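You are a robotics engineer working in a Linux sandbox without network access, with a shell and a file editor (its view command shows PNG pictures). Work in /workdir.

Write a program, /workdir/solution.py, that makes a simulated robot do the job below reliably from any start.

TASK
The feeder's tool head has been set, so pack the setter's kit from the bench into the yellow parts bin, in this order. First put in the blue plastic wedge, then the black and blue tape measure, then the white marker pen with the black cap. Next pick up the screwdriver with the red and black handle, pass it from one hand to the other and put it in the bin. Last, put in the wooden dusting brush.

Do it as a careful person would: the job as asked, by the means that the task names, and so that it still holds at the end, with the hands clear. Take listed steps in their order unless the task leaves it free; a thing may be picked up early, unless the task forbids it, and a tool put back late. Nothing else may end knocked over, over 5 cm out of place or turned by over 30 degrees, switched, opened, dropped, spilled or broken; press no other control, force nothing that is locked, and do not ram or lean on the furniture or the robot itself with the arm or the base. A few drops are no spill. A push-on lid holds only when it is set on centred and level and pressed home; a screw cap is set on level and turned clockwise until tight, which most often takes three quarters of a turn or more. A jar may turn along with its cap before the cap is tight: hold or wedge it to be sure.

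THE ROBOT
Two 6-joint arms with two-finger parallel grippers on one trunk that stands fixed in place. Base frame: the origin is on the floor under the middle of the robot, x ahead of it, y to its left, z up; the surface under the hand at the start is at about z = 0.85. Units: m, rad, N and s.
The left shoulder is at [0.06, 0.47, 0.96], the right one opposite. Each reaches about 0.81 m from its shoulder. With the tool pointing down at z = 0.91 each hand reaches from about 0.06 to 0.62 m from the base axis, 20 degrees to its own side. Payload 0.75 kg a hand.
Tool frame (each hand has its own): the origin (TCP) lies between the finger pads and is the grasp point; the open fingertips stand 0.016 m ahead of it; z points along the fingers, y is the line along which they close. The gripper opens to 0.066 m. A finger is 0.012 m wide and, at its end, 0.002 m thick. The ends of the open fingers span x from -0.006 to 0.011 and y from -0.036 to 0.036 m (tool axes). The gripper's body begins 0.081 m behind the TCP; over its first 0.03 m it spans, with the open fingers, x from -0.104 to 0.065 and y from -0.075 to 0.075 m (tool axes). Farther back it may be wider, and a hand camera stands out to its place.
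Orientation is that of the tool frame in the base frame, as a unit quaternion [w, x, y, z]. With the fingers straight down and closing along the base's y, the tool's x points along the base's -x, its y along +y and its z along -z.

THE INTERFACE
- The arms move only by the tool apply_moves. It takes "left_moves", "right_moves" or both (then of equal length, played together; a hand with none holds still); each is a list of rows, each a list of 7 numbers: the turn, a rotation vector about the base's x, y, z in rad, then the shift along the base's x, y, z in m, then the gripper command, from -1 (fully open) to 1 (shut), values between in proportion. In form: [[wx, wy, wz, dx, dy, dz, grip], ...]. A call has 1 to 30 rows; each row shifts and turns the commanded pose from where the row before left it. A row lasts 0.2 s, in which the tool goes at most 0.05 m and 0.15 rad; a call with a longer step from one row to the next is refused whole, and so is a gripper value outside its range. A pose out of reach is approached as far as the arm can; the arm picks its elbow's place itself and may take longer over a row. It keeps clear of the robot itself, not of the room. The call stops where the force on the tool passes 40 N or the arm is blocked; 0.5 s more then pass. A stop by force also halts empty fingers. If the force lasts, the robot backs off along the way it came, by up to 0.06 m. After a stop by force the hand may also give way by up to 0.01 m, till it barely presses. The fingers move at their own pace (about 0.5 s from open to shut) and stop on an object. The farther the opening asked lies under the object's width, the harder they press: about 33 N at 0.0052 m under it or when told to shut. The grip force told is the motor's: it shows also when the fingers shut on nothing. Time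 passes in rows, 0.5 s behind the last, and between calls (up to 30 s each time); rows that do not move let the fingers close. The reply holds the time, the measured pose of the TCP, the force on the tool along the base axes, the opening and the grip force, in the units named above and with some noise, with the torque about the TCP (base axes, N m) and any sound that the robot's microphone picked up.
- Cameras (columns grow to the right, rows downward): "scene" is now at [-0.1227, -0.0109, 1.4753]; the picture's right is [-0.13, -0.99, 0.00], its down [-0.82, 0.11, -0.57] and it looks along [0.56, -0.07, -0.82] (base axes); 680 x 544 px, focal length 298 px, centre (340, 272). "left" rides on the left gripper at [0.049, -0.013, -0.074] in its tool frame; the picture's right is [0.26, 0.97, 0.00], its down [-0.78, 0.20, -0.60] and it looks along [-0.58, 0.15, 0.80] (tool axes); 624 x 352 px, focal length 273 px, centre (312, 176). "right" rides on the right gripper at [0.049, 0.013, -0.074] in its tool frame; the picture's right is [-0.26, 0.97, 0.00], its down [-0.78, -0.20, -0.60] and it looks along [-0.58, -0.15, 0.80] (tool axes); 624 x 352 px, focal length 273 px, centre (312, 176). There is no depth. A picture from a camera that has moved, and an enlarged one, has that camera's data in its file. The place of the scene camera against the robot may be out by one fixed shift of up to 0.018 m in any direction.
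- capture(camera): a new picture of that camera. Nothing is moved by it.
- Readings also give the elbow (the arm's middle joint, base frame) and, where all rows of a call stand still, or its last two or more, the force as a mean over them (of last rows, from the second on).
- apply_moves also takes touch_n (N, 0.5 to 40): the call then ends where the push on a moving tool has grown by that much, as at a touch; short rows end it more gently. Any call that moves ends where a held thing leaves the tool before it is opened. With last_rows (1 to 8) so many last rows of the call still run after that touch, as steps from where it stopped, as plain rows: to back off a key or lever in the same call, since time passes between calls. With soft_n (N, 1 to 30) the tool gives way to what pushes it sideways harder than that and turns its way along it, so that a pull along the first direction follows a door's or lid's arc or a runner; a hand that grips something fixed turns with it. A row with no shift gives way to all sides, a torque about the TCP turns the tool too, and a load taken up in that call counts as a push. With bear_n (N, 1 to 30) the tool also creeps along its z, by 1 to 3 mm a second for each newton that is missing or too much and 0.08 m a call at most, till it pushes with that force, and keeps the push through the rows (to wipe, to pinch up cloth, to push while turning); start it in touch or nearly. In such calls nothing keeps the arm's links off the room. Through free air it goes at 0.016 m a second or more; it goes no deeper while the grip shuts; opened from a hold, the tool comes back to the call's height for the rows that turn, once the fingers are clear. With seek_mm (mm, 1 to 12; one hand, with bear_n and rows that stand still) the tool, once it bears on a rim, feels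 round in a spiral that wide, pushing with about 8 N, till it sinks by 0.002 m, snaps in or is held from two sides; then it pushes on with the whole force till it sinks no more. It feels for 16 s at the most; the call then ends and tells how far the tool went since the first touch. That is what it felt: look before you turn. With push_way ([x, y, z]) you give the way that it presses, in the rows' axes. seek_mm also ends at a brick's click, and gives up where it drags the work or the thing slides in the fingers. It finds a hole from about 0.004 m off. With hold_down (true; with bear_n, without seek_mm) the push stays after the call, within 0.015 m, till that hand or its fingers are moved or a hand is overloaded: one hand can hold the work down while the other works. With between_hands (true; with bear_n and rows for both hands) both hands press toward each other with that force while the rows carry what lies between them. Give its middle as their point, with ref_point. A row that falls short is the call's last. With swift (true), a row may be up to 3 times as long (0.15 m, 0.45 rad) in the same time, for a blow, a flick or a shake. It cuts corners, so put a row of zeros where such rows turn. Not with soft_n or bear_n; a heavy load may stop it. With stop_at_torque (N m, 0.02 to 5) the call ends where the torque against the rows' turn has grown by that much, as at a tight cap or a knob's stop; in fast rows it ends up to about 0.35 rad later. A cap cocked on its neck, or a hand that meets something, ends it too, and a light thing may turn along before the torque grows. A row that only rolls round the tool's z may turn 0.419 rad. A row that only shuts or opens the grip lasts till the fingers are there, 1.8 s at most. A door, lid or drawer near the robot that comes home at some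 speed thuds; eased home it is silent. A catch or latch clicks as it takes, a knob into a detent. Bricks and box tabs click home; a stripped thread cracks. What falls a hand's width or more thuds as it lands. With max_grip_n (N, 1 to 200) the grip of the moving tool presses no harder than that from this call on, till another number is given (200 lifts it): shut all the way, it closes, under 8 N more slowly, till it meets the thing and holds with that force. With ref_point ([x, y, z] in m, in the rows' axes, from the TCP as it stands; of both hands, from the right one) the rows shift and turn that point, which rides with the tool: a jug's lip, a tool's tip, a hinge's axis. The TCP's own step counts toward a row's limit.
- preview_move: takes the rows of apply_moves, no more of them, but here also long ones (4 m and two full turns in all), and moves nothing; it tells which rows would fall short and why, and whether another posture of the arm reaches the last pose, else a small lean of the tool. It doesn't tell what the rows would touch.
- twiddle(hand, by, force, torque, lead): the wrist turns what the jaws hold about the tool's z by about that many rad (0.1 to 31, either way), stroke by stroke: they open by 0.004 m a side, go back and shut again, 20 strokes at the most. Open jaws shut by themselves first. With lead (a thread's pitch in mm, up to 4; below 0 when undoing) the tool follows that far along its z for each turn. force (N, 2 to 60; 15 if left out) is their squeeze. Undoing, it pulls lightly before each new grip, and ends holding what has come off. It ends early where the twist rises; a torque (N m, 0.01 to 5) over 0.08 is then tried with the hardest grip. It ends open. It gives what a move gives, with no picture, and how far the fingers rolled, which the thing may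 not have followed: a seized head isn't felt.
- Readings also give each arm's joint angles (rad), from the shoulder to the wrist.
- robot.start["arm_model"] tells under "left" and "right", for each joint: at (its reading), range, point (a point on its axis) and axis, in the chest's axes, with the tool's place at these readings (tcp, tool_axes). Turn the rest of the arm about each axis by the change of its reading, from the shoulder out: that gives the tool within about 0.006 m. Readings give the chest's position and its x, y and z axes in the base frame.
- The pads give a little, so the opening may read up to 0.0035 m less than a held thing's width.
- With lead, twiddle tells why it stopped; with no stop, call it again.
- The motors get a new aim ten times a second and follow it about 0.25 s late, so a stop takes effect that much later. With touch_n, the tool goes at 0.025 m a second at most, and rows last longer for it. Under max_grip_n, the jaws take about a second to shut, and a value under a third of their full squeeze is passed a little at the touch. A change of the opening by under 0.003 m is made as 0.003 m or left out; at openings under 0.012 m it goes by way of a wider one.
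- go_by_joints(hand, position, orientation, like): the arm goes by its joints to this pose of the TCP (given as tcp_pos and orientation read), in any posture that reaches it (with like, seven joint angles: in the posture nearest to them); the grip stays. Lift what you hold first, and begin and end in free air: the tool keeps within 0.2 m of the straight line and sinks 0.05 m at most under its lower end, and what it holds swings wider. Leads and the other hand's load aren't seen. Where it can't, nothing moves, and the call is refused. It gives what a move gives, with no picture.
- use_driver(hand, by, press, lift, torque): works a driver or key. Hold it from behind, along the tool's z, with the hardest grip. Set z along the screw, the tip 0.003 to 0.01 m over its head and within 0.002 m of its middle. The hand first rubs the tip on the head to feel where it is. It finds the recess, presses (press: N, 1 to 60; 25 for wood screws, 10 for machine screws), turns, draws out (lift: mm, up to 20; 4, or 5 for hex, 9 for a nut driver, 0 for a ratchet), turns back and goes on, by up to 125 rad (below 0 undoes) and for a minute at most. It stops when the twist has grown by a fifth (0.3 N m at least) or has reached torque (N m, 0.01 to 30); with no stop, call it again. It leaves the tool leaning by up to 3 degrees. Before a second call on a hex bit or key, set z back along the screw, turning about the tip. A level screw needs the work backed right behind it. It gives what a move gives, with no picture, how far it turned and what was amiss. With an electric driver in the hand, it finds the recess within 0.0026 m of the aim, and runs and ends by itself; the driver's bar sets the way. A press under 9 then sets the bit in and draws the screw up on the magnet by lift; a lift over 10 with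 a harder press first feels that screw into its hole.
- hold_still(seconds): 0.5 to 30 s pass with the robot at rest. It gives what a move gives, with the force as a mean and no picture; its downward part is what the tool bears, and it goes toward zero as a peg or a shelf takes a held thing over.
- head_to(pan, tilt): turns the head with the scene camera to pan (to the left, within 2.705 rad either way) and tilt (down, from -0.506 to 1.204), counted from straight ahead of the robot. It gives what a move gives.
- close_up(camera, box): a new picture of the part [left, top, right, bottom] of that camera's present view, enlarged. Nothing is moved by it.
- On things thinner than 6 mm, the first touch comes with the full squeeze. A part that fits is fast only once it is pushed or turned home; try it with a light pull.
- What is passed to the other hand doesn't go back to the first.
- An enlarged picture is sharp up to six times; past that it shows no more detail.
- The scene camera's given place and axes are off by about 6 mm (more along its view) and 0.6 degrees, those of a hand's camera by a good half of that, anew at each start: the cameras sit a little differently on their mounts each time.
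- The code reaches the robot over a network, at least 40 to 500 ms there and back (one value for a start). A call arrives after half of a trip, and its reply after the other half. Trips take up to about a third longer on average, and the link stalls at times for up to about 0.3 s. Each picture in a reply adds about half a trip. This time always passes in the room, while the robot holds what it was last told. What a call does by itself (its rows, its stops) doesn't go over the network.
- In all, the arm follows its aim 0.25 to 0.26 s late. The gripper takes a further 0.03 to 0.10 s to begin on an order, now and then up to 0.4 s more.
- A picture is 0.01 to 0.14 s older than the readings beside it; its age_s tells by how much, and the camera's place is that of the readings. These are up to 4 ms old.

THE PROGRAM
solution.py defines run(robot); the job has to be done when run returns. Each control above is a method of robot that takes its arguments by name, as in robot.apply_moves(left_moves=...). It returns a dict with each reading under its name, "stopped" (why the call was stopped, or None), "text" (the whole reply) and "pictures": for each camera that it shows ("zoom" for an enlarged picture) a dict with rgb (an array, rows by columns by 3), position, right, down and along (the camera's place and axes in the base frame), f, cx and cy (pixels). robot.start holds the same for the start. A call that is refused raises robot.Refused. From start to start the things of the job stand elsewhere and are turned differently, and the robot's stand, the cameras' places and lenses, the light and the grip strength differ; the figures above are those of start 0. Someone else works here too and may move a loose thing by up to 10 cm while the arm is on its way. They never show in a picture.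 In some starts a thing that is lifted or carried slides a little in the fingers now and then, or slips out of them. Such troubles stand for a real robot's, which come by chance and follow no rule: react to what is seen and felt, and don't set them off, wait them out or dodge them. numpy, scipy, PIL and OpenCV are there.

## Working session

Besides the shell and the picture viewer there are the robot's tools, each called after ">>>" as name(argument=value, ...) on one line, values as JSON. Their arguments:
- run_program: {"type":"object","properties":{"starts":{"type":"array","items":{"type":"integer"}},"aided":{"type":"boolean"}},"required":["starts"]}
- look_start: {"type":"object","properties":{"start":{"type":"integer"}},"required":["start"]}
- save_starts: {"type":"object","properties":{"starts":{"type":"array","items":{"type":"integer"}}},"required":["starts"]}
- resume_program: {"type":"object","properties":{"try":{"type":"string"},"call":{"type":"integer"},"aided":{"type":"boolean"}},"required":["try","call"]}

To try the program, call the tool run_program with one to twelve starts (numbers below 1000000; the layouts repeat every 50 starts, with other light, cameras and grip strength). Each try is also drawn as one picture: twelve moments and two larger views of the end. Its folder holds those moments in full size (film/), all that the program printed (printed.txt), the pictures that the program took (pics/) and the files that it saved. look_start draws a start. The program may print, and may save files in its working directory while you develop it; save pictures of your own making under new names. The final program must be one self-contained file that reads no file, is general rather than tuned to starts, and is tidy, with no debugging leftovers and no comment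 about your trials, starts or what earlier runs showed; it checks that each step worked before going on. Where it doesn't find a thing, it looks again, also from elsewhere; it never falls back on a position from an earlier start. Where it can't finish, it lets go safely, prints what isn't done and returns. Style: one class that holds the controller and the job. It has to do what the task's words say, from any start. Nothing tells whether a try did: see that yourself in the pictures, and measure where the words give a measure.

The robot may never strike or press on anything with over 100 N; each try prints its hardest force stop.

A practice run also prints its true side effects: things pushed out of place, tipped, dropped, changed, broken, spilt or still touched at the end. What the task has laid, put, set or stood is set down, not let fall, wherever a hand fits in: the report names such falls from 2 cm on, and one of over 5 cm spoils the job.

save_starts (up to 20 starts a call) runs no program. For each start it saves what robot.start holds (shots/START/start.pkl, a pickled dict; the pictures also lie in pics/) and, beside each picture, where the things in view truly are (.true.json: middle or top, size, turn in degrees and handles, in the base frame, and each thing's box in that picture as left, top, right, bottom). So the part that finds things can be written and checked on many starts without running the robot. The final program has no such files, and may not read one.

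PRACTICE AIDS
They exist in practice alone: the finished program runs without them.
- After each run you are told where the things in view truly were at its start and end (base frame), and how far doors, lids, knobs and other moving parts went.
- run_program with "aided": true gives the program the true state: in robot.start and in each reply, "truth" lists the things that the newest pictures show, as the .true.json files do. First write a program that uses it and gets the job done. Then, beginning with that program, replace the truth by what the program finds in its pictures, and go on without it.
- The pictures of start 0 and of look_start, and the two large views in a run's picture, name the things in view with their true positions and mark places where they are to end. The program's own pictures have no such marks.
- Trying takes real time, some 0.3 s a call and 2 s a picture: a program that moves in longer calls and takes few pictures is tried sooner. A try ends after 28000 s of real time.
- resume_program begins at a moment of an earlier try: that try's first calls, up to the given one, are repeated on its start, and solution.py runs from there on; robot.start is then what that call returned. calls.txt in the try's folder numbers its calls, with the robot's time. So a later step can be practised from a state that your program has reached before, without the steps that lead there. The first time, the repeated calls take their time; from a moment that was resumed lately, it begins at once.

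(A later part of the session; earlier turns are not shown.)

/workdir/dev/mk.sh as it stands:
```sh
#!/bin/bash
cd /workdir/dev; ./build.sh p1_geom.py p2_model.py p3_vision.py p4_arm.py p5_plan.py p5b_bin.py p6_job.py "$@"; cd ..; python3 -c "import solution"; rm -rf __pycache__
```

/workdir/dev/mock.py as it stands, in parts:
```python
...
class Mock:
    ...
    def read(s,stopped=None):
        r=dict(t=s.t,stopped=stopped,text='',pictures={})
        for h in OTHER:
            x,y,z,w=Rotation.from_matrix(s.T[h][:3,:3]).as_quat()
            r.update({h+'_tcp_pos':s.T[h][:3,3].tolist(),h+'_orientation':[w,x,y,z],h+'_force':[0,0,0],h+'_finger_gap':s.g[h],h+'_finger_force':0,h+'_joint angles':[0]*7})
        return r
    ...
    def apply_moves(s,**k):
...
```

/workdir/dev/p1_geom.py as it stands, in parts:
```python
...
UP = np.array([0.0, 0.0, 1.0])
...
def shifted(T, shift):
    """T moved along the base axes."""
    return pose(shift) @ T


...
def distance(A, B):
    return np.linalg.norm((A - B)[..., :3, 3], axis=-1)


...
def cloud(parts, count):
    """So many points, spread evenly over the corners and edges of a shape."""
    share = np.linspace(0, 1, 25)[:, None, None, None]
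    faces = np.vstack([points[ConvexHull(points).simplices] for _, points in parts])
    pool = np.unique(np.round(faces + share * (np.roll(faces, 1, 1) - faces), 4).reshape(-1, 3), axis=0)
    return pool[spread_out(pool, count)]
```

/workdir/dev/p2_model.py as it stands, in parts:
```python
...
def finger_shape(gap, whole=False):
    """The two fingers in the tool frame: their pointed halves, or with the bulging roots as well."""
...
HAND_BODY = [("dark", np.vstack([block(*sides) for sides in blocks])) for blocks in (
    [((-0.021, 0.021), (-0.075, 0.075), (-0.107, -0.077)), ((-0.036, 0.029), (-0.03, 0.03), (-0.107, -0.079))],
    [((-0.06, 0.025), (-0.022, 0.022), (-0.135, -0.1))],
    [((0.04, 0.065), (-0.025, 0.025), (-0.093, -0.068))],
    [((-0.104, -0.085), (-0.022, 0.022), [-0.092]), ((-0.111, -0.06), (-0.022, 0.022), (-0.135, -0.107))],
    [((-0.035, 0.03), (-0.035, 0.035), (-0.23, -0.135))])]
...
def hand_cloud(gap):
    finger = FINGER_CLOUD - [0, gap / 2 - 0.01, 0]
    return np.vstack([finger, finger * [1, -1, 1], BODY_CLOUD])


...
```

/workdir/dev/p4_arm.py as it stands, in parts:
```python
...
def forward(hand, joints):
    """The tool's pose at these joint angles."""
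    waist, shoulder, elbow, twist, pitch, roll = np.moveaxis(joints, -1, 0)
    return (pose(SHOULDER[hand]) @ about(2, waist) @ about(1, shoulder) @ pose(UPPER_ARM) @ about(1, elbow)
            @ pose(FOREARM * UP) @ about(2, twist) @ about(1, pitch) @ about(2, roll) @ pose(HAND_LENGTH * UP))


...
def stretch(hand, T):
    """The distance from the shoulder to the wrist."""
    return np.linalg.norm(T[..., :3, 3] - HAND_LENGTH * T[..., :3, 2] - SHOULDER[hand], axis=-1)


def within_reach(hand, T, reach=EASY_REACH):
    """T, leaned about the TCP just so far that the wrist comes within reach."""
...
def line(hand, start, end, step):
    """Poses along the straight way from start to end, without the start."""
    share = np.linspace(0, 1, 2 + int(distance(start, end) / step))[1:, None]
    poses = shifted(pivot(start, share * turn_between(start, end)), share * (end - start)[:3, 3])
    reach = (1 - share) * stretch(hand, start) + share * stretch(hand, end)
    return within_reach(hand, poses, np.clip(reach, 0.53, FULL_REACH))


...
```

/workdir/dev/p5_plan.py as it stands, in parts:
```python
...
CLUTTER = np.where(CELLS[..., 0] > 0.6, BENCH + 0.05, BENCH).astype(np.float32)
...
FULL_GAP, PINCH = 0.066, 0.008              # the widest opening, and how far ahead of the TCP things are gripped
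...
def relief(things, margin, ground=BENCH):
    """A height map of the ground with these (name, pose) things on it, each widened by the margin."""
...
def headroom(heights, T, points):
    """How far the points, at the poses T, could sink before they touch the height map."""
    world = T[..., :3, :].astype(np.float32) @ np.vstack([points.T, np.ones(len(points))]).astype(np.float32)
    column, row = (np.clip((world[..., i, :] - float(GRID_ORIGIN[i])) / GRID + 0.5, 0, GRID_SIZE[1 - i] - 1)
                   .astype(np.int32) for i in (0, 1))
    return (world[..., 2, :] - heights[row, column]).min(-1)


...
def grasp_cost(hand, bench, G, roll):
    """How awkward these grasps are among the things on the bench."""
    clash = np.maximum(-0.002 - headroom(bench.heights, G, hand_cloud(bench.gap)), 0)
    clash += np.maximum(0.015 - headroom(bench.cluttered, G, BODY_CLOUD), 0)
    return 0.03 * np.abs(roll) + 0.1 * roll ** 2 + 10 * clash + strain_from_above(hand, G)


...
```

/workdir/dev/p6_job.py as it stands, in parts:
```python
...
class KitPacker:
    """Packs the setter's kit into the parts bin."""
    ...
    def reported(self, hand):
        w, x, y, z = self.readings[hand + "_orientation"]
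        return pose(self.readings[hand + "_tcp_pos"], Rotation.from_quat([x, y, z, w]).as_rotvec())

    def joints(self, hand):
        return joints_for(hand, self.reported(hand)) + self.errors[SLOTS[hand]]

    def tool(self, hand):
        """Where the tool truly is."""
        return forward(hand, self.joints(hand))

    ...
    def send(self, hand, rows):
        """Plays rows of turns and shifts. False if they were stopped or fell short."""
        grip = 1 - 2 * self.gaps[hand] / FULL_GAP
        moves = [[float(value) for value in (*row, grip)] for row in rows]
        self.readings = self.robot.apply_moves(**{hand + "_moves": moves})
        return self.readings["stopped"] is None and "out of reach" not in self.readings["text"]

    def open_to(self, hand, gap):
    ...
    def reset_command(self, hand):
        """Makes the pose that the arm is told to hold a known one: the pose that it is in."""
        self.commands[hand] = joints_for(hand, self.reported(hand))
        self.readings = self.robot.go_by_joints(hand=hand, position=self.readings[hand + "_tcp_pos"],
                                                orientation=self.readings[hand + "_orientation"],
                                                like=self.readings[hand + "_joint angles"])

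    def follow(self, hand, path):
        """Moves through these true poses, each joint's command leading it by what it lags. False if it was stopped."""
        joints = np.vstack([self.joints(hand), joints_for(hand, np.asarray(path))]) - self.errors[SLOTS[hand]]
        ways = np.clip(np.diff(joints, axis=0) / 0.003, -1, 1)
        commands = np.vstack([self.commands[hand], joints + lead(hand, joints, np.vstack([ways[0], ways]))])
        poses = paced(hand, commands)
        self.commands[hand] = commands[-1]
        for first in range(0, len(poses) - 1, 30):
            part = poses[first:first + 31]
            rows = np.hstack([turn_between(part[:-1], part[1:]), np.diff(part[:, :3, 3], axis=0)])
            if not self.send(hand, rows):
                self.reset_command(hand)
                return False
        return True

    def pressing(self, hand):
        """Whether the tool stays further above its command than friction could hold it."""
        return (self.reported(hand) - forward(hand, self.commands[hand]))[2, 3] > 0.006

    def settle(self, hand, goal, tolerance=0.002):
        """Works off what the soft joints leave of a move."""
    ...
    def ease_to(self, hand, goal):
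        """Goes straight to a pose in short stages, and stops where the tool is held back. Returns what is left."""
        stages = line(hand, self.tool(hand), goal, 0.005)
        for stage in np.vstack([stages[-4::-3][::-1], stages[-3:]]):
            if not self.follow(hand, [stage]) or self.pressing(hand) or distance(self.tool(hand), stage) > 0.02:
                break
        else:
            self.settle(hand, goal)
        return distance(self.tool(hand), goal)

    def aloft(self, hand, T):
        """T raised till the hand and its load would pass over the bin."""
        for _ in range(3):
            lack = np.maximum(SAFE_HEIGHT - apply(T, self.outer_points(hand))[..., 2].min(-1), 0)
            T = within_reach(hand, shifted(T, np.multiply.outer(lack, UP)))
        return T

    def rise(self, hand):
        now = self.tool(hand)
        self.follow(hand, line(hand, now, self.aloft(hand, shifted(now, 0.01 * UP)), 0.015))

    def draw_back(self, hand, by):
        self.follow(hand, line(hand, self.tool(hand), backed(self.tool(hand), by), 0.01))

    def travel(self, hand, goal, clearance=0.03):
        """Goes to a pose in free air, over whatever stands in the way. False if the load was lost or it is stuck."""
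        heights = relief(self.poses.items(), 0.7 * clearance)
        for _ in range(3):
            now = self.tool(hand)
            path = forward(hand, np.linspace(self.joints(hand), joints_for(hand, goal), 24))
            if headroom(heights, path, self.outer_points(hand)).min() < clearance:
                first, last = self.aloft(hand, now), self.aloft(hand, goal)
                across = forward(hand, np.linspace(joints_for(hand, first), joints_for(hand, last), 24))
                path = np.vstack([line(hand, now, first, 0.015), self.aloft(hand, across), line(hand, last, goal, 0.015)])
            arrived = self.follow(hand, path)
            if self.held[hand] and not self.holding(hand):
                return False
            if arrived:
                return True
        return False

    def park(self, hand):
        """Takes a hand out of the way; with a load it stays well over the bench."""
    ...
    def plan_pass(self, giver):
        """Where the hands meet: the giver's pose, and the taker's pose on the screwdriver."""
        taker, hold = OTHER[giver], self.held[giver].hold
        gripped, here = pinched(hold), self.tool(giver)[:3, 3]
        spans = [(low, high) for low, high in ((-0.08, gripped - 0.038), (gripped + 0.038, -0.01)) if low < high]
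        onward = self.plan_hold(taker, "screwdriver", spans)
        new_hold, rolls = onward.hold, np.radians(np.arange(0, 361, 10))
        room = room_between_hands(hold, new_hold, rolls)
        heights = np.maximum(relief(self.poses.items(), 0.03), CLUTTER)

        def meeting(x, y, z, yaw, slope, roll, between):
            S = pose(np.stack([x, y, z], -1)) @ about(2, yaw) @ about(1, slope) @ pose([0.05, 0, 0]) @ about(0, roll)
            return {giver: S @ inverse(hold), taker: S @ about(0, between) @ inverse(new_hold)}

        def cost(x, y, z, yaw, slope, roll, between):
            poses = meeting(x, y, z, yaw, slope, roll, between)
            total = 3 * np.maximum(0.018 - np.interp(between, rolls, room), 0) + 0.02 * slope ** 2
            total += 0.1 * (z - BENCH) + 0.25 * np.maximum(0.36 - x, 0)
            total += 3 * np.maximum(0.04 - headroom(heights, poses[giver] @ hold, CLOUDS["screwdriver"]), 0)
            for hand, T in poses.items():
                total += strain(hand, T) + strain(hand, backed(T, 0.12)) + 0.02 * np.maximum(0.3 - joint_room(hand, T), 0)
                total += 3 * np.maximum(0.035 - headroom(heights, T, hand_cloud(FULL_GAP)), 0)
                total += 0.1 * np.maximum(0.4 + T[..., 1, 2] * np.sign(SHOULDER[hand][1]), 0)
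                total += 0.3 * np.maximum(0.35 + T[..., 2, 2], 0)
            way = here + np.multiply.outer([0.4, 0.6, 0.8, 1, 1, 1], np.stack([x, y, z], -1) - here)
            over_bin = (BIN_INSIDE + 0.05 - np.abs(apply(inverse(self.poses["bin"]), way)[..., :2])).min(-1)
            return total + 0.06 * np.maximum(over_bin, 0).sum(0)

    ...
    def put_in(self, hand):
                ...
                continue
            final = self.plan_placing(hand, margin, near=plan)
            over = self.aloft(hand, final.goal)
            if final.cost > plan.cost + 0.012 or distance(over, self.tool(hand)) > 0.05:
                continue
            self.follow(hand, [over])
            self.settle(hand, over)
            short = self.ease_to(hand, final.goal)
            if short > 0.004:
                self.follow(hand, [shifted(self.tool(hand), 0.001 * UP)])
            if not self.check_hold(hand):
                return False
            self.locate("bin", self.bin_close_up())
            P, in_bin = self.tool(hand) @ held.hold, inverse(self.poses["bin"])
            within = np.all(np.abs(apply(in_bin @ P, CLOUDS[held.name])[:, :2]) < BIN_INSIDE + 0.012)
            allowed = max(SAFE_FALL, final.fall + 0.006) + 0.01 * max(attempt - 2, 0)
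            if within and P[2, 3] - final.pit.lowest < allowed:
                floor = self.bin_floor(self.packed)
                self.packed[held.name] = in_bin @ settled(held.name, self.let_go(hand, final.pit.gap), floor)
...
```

```bash
cd /workdir; cat > solution.py <<'EOF'
import numpy as np
def run(robot):
    r=robot.start
    def show(r): print(np.round(r['right_tcp_pos'],3),r['right_force'],np.round(r['right_joint angles'],2)[[1,3,5]],r['stopped'])
    show(r)
    for k in range(12):
        r=robot.apply_moves(right_moves=[[0,0,0,0,0,.006,1]]*(1 if k<6 else 3)); show(r)
EOF
sed -n '149,152p' runs/018_start5/calls.txt
```

```text
149 244.8 s close_up
150 246.2 s apply_moves
151 247.0 s go_by_joints
152 247.2 s capture
```

>>> resume_program(try="018_start5", call=152)

```text
start 5: the program ran to its end; ended at 259 s after 12 calls; force stops 1, the hardest at 40 N; side effects: tape measure is still touched; pile wedge was let fall 3 cm into its place; picture: runs/019_start5/film.png
truly, at the start (base frame, m): pile wedge middle [0.559, 0.401, 0.861], turned 109.0 degrees; parts bin middle [0.525, 0.027, 0.912], turned 68.0 degrees; tape measure middle [0.303, -0.287, 0.883], turned -43.0 degrees; marker pen middle [0.446, 0.284, 0.859], turned -124.0 degrees; cross screwdriver middle [0.457, -0.138, 0.865], turned 179.0 degrees; dusting brush middle [0.592, 0.223, 0.873], turned 133.0 degrees; pile ticket middle [0.58, -0.4, 0.85], its own corners [[0.545, -0.335, 0.85], [0.539, -0.461, 0.85], [0.615, -0.465, 0.85], [0.621, -0.339, 0.851]], 100% lying open; ticket pad middle [0.6, -0.57, 0.855], turned -86.0 degrees
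truly, at the end (base frame, m): pile wedge middle [0.508, 0.048, 0.865], turned 159.0 degrees; parts bin middle [0.528, 0.029, 0.912], turned 69.0 degrees; tape measure middle [0.585, 0.006, 0.958], turned 61.0 degrees; marker pen middle [0.446, 0.284, 0.859], turned -124.0 degrees; cross screwdriver middle [0.457, -0.138, 0.865], turned 179.0 degrees; dusting brush middle [0.592, 0.223, 0.873], turned 133.0 degrees; make-ready sheet middle [0.755, -0.01, 0.85], its own corners [[0.689, 0.1, 0.85], [0.674, -0.11, 0.85], [0.821, -0.12, 0.85], [0.836, 0.09, 0.85]], 100% lying open; pile ticket middle [0.58, -0.25, 0.85], its own corners [[0.54, -0.188, 0.85], [0.544, -0.315, 0.85], [0.62, -0.312, 0.851], [0.616, -0.185, 0.85]], 100% lying open; rubber stamp middle [0.7, -0.25, 0.889], turned -85.0 degrees; spanner middle [0.88, -0.01, 0.853], turned -93.0 degrees; hex key middle [0.855, 0.165, 0.852], turned -95.0 degrees; spanner middle [0.93, -0.01, 0.854], turned -86.0 degrees; sponge middle [0.68, 0.35, 0.866]; hex key middle [0.91, 0.17, 0.852], turned -82.0 degrees; pile wedge middle [0.845, -0.225, 0.861], turned -94.0 degrees; pile ticket middle [0.58, -0.4, 0.85], its own corners [[0.545, -0.335, 0.85], [0.539, -0.461, 0.85], [0.615, -0.465, 0.85], [0.621, -0.339, 0.851]], 100% lying open
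[ 0.584 -0.     0.933] [10.0, 8.2, 7.2] [0.91 0.7  0.82] None
[ 0.583 -0.002  0.932] [-25.6, -22.6, -4.6] [0.91 0.7  0.84] None
[ 0.583 -0.002  0.935] [-18.9, -17.9, -5.1] [0.92 0.68 0.86] None
[ 0.583 -0.001  0.941] [-27.0, -22.6, -5.7] [0.92 0.66 0.88] None
[ 0.582 -0.002  0.944] [-20.4, -16.6, -5.8] [0.92 0.64 0.89] None
[ 0.582 -0.002  0.95 ] [-22.8, -20.9, -7.2] [0.92 0.62 0.92] None
[ 0.582 -0.002  0.959] [-25.3, -23.0, -8.2] [0.92 0.59 0.94] None
[ 0.583 -0.001  0.978] [-25.5, -21.7, -8.8] [0.94 0.48 1.02] None
[0.584 0.    0.996] [-3.1, -3.7, -1.1] [1.04 0.23 1.17] None
[0.584 0.    0.998] [-0.4, -0.5, 0.3] [1.04 0.22 1.17] None
[ 0.583 -0.     0.992] [1.1, 1.0, -2.5] [1.06 0.21 1.19] None
[ 0.583 -0.001  0.989] [1.5, 1.9, -4.9] [1.06 0.2  1.2 ] None
[ 0.581 -0.002  0.986] [1.7, 1.7, -6.8] [1.06 0.22 1.21] None
```

```bash
cd /workdir/dev; cat > x1.py <<'EOF'
from p6_job import *
#---8<---
def run(robot):
    r=robot.start; print([l for l in r['text'].splitlines() if 'stop' in l],r['right_force'])
    k=KitPacker.__new__(KitPacker); k.robot=robot; k.readings=r; k.errors=np.zeros(18); k.commands={}; k.gaps={'right':0,'left':.066}; k.held=dict(left=None,right=None)
    def show(t): r=k.readings; print(t,np.round(r['right_tcp_pos'],3),r['right_force'],round(stretch('right',k.reported('right')),3),(r['stopped'] or '')[:20])
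    k.reset_command('right'); show('reset'); now=k.tool('right')
    for T in line('right',now,within_reach('right',shifted(now,.1*UP)),.015): k.follow('right',[T]); show('up')
    k.follow('right',line('right',k.tool('right'),shifted(now,.01*UP),.015)); show('down')
    k.follow('right',line('right',k.tool('right'),within_reach('right',shifted(now,.1*UP)),.015)); show('up at once')
    k.follow('right',line('right',k.tool('right'),shifted(now,.01*UP),.015)); show('down')
    k.draw_back('right',.03); show('back'); k.rise('right'); show('rise')
EOF
./mk.sh x1.py
```

```text
(no output)
```

>>> resume_program(try="018_start5", call=150)

```text
start 5: the program ran to its end; ended at 271 s after 23 calls; force stops 11, the hardest at 40 N; side effects: tape measure is still touched; parts bin is still touched; pile wedge was let fall 3 cm into its place; picture: runs/020_start5/film.png
truly, at the start (base frame, m): pile wedge middle [0.559, 0.401, 0.861], turned 109.0 degrees; parts bin middle [0.525, 0.027, 0.912], turned 68.0 degrees; tape measure middle [0.303, -0.287, 0.883], turned -43.0 degrees; marker pen middle [0.446, 0.284, 0.859], turned -124.0 degrees; cross screwdriver middle [0.457, -0.138, 0.865], turned 179.0 degrees; dusting brush middle [0.592, 0.223, 0.873], turned 133.0 degrees; pile ticket middle [0.58, -0.4, 0.85], its own corners [[0.545, -0.335, 0.85], [0.539, -0.461, 0.85], [0.615, -0.465, 0.85], [0.621, -0.339, 0.851]], 100% lying open; ticket pad middle [0.6, -0.57, 0.855], turned -86.0 degrees
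truly, at the end (base frame, m): pile wedge middle [0.505, 0.043, 0.865], turned 157.0 degrees; parts bin middle [0.524, 0.023, 0.912], turned 66.0 degrees; tape measure middle [0.576, -0.005, 0.902], turned 63.0 degrees; marker pen middle [0.446, 0.284, 0.859], turned -124.0 degrees; cross screwdriver middle [0.457, -0.138, 0.865], turned 179.0 degrees; dusting brush middle [0.592, 0.223, 0.873], turned 133.0 degrees; make-ready sheet middle [0.755, -0.01, 0.85], its own corners [[0.689, 0.1, 0.85], [0.674, -0.11, 0.85], [0.821, -0.12, 0.85], [0.836, 0.09, 0.85]], 100% lying open; pile ticket middle [0.58, -0.25, 0.85], its own corners [[0.54, -0.188, 0.85], [0.544, -0.315, 0.85], [0.62, -0.312, 0.851], [0.616, -0.185, 0.85]], 100% lying open; rubber stamp middle [0.7, -0.25, 0.889], turned -85.0 degrees; spanner middle [0.88, -0.01, 0.853], turned -93.0 degrees; hex key middle [0.855, 0.165, 0.852], turned -95.0 degrees; pile wedge middle [0.845, -0.225, 0.861], turned -94.0 degrees; spanner middle [0.93, -0.01, 0.854], turned -86.0 degrees; hex key middle [0.91, 0.17, 0.852], turned -82.0 degrees; sponge middle [0.68, 0.35, 0.866]; pile ticket middle [0.58, -0.4, 0.85], its own corners [[0.545, -0.335, 0.85], [0.539, -0.461, 0.85], [0.615, -0.465, 0.85], [0.621, -0.339, 0.851]], 100% lying open
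['stops so far: 1, the hardest at 40 N', 'stopped in row 3 (right hand): the force on the tool passed its limit at 40 N (the readings are from after the stop); the commanded pose is now the measured one'] [-25.3, -22.4, -6.2]
reset [0.584 0.    0.933] [15.6, 12.8, 9.6] 0.587 
up [ 0.583 -0.003  0.933] [-3.5, -2.8, 4.9] 0.583 
up [ 0.58  -0.003  0.934] [17.3, 12.3, 13.6] 0.58 
up [ 0.583 -0.002  0.936] [-3.8, -3.2, 6.2] 0.58 
up [ 0.581 -0.004  0.937] [-9.4, -8.8, 3.0] 0.575 
up [ 0.579 -0.005  0.937] [-1.7, -1.5, 6.0] 0.573 
up [ 0.581 -0.002  0.939] [-1.1, -1.1, 4.6] 0.573 
up [ 0.581 -0.003  0.939] [11.5, 8.0, 10.2] 0.571 
down [ 0.584 -0.001  0.935] [-26.2, -20.8, -4.8] 0.588 
up at once [ 0.581 -0.003  0.933] [19.4, 14.4, 13.5] 0.583 
down [ 0.585 -0.001  0.935] [-25.6, -21.2, -5.8] 0.589 
back [ 0.577 -0.012  0.929] [-8.8, -7.9, 2.3] 0.582 
rise [ 0.573 -0.016  0.93 ] [-3.0, -3.2, 5.7] 0.575
```

```bash
cd /workdir/dev; python3 - <<'EOF'
s=open('p6_job.py').read()
def rep(a,b):
    global s
    assert s.count(a)==1,a
    s=s.replace(a,b)
rep('''        return self.readings["stopped"] is None and "out of reach" not in self.readings["text"]
''','''        if self.readings["stopped"] is None and "out of reach" not in self.readings["text"]:
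            return True
        self.reset_command(hand)
        return False
''')
rep('''                self.reset_command(hand)
                return False
        return True
''','''                return False
        return True
''')
rep('''            if not self.follow(hand, [stage]) or self.pressing(hand) or distance(self.tool(hand), stage) > 0.02:
                break
        else:
            self.settle(hand, goal)
        return distance(self.tool(hand), goal)
''','''            moved, miss = self.follow(hand, [stage]), (self.tool(hand) - stage)[:3, 3]
            if not moved or self.pressing(hand) or (self.tool(hand) - stage)[2, 3] > 0.008 or distance(self.tool(hand), stage) > 0.02:
                break
        else:
            self.settle(hand, goal)
        if self.pressing(hand) or distance(self.tool(hand), goal) > 0.004:
            self.follow(hand, [self.lifted(hand, 0.003)])
        return distance(self.tool(hand), goal)

    def lifted(self, hand, angle):
        """The tool's pose with the arm raised at the shoulder alone, which takes it off whatever it rests on."""
        return forward(hand, self.joints(hand) - [0, angle, 0, 0, 0, 0])
'''.replace("            moved, miss = self.follow(hand, [stage]), (self.tool(hand) - stage)[:3, 3]\n","            moved = self.follow(hand, [stage])\n            miss = (self.tool(hand) - stage)[:3, 3]\n").replace("(self.tool(hand) - stage)[2, 3] > 0.008 or distance(self.tool(hand), stage) > 0.02","miss[2] > 0.008 or np.linalg.norm(miss) > 0.02"))
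rep('''        now = self.tool(hand)
        self.follow(hand, line(hand, now, self.aloft(hand, shifted(now, 0.01 * UP)), 0.015))
''','''        self.follow(hand, [self.lifted(hand, 0.025)])
        self.follow(hand, line(hand, self.tool(hand), self.aloft(hand, self.tool(hand)), 0.015))
''')
rep('''            if arrived:
                return True
        return False
''','''            if arrived:
                return True
            self.rise(hand)
        return False
''')
rep('''            if short > 0.004:
                self.follow(hand, [shifted(self.tool(hand), 0.001 * UP)])
''','')
rep('''                total += 3 * np.maximum(0.035 - headroom(heights, T, hand_cloud(FULL_GAP)), 0)
''','''                total += 3 * np.maximum(0.035 - headroom(heights, T, sweep), 0)
''')
rep('''        heights = np.maximum(relief(self.poses.items(), 0.03), CLUTTER)
''','''        heights = np.maximum(relief(self.poses.items(), 0.03), CLUTTER)
        sweep = np.vstack([cloud(HAND_BODY + finger_shape(FULL_GAP), 120) - back * UP for back in (0, 0.04, 0.08, 0.12)])
''')
open('p6_job.py','w').write(s)
s=open('p5_plan.py').read()
rep("np.maximum(-0.002 - headroom(bench.heights","np.maximum(0.001 - headroom(bench.heights")
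open('p5_plan.py','w').write(s)
EOF
./mk.sh debug.py; cat t_sd.py | head -20; (python3 mock.py 12 & python3 mock.py 13 & wait); grep -h -e 'PLAN pass' -e RELEASE ../runs/m1[23]/log.txt | cut -c1-130
```

```text
from t_plan import *
from multiprocessing import Pool
np.set_printoptions(precision=2,suppress=True)
def one(s):
    B=layout(s)['bin']; rng=np.random.default_rng(0); o='%2d (%.2f %.2f %4.0f) r%.0f'%(s,*B[:2,3],np.degrees(heading(B)),1000*np.linalg.norm(B[:2,3]-SHOULDER['left'][:2]))
    if np.linalg.norm(B[:2,3]-SHOULDER['left'][:2])<.64: return o
    for span,pr,m in (((-.064,-.014),.7,.006),((-.064,-.014),.7,.003),((-.085,-.014),.7,.006),((-.085,-.014),1.3,.006)):
        name='screwdriver'
        pit=Record(pose=B,heights=relief([('bin',B)],m),inside=BIN_INSIDE-.003,gap=.042,lowest=resting_poses(name)[0][2,3]+.004,aside=0,lengthwise=0)
        def cost(a,p,f,*pl): return placing('left',name,fresh_hold(name,a,p,f),pit,*pl)[1]+hold_cost(name,a,p)
        b,c=min((minimise(cost,[span,(-pr,pr),(-1,1)]+PLACE_RANGES,rng) for _ in range(2)),key=lambda x:x[1])
        T,_,fall=placing('left',name,fresh_hold(name,*b[:3]),pit,*b[3:,None])
        o+=' | f%.0f at%.0f p%.0f sl%.0f r%.0f'%(fall[0]*1e3,b[0]*1e3,*np.degrees(b[[1,6,7]]))
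    return o
with Pool(2) as p: print(*p.map(one,range(20),1),sep='\n')
packed 5 pick 5 lost 0 setdown 0 stop: 0 cpu 50
['12'] | wed:putl bin fall15 | tap:putr bin fall0 | mar:putl bin fall1 | scr:putl bin fall0 | bru:putl bin fall-11
packed 5 pick 8 lost 0 setdown 3 stop: 0 cpu 78
['13'] | wed:putl bench fall1 | wed:putr bin fall16 | tap:putr bin fall1 | mar:putl bench fall0 | mar:putr bin fall4 | scr:putl bin fall25 | bru:putl bench fall1 | bru:putr bin fall-4
 53  30.0 RELEASE wedge lowest 0 middle 22 balance 26
114  93.2 RELEASE tape lowest 0 middle 17 balance 17
164 124.6 RELEASE marker lowest 0 middle 3 balance 3
195 153.0 PLAN pass c17 [ 0.364 -0.153  0.928] [ 46.6   0.5  69.5 221.2] giver at -15 taker at -53
237 182.2 RELEASE screwdriver lowest 2 middle 11 balance 19
286 220.2 RELEASE brush lowest 9 middle 28 balance 28
 43  36.2 RELEASE wedge lowest -3 middle 5 balance 5
 94  77.2 RELEASE wedge lowest 1 middle 24 balance 28
144 115.4 RELEASE tape lowest 0 middle 18 balance 18
183 150.6 RELEASE marker lowest -3 middle -3 balance -3
226 169.8 RELEASE marker lowest 4 middle 14 balance 14
257 199.0 PLAN pass c9 [0.36  0.183 0.92 ] [176.5   1.1 -52.6  90.1] giver at -15 taker at -75
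296 220.2 RELEASE screwdriver lowest -1 middle 43 balance 62
335 252.4 RELEASE brush lowest -3 middle 2 balance 2
376 272.6 RELEASE brush lowest 20 middle 30 balance 30
```

```bash
cd /workdir; ls; ls dev; wc -l dev/p*.py solution.py; cat dev/mk.sh; cat dev/ev.sh; cat dev/vi.sh
```

```text
dev
pics
runs
shots
solution.py
start0
tmp
a7.py
build.sh
carve.py
common.py
data.py
dbg.py
debug.py
e1.py
e2.py
e3.py
e4.py
e5.py
e6.py
e7.py
e8.py
e9.py
ev.sh
fitfinger.py
fitshape.py
insp.py
lg.sh
lib0.py
mk.sh
mock.py
mont.py
old_p6.py
old_vision.py
ov.py
p1_geom.py
p2_model.py
p3_vision.py
p4_arm.py
p5_plan.py
p5b_bin.py
p6_job.py
shapes.json
shapes_p.py
sv.py
t_bin.py
t_bin2.py
t_clear.py
t_col.py
t_hold.py
t_opt.py
t_plan.py
t_sd.py
t_search.py
t_show.py
t_wb.py
t_white.py
vi.sh
x1.py
   113 dev/p1_geom.py
    96 dev/p2_model.py
   270 dev/p3_vision.py
    91 dev/p4_arm.py
   157 dev/p5_plan.py
   130 dev/p5b_bin.py
   817 dev/p6_job.py
  1764 solution.py
  3438 total
#!/bin/bash
cd /workdir/dev; ./build.sh p1_geom.py p2_model.py p3_vision.py p4_arm.py p5_plan.py p5b_bin.py p6_job.py "$@"; cd ..; python3 -c "import solution"; rm -rf __pycache__
#!/bin/bash
# events only
/workdir/dev/lg.sh $1 'fuse.*chi[0-9] \|fuse.*chi[12][0-9] \|stage\|grip .* [1-9][0-9] ->\|ease [a-z]* \[ *-\?[0-3] \+-\?[0-3] \+-\?[0-3]\]\|errors\|hold [a-z]* q\(1\|0.[6-9]\).*moved \[ *-\?[0-2] \+-\?[0-2] \+-\?[0-2]\]\|grip [a-z]* 0 \|PLAN hold'"${2:+\\|$2}" | cut -c1-${3:-120}
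#!/bin/bash
# list the views: call:index+camera
grep -h -e ' view ' -e RELEASE /workdir/runs/$1/log.txt | awk '{if($3=="view") printf "%s:%s%s ", $1,$4,substr($5,1,1); else printf "\n[%s] ",$4}'; echo
```

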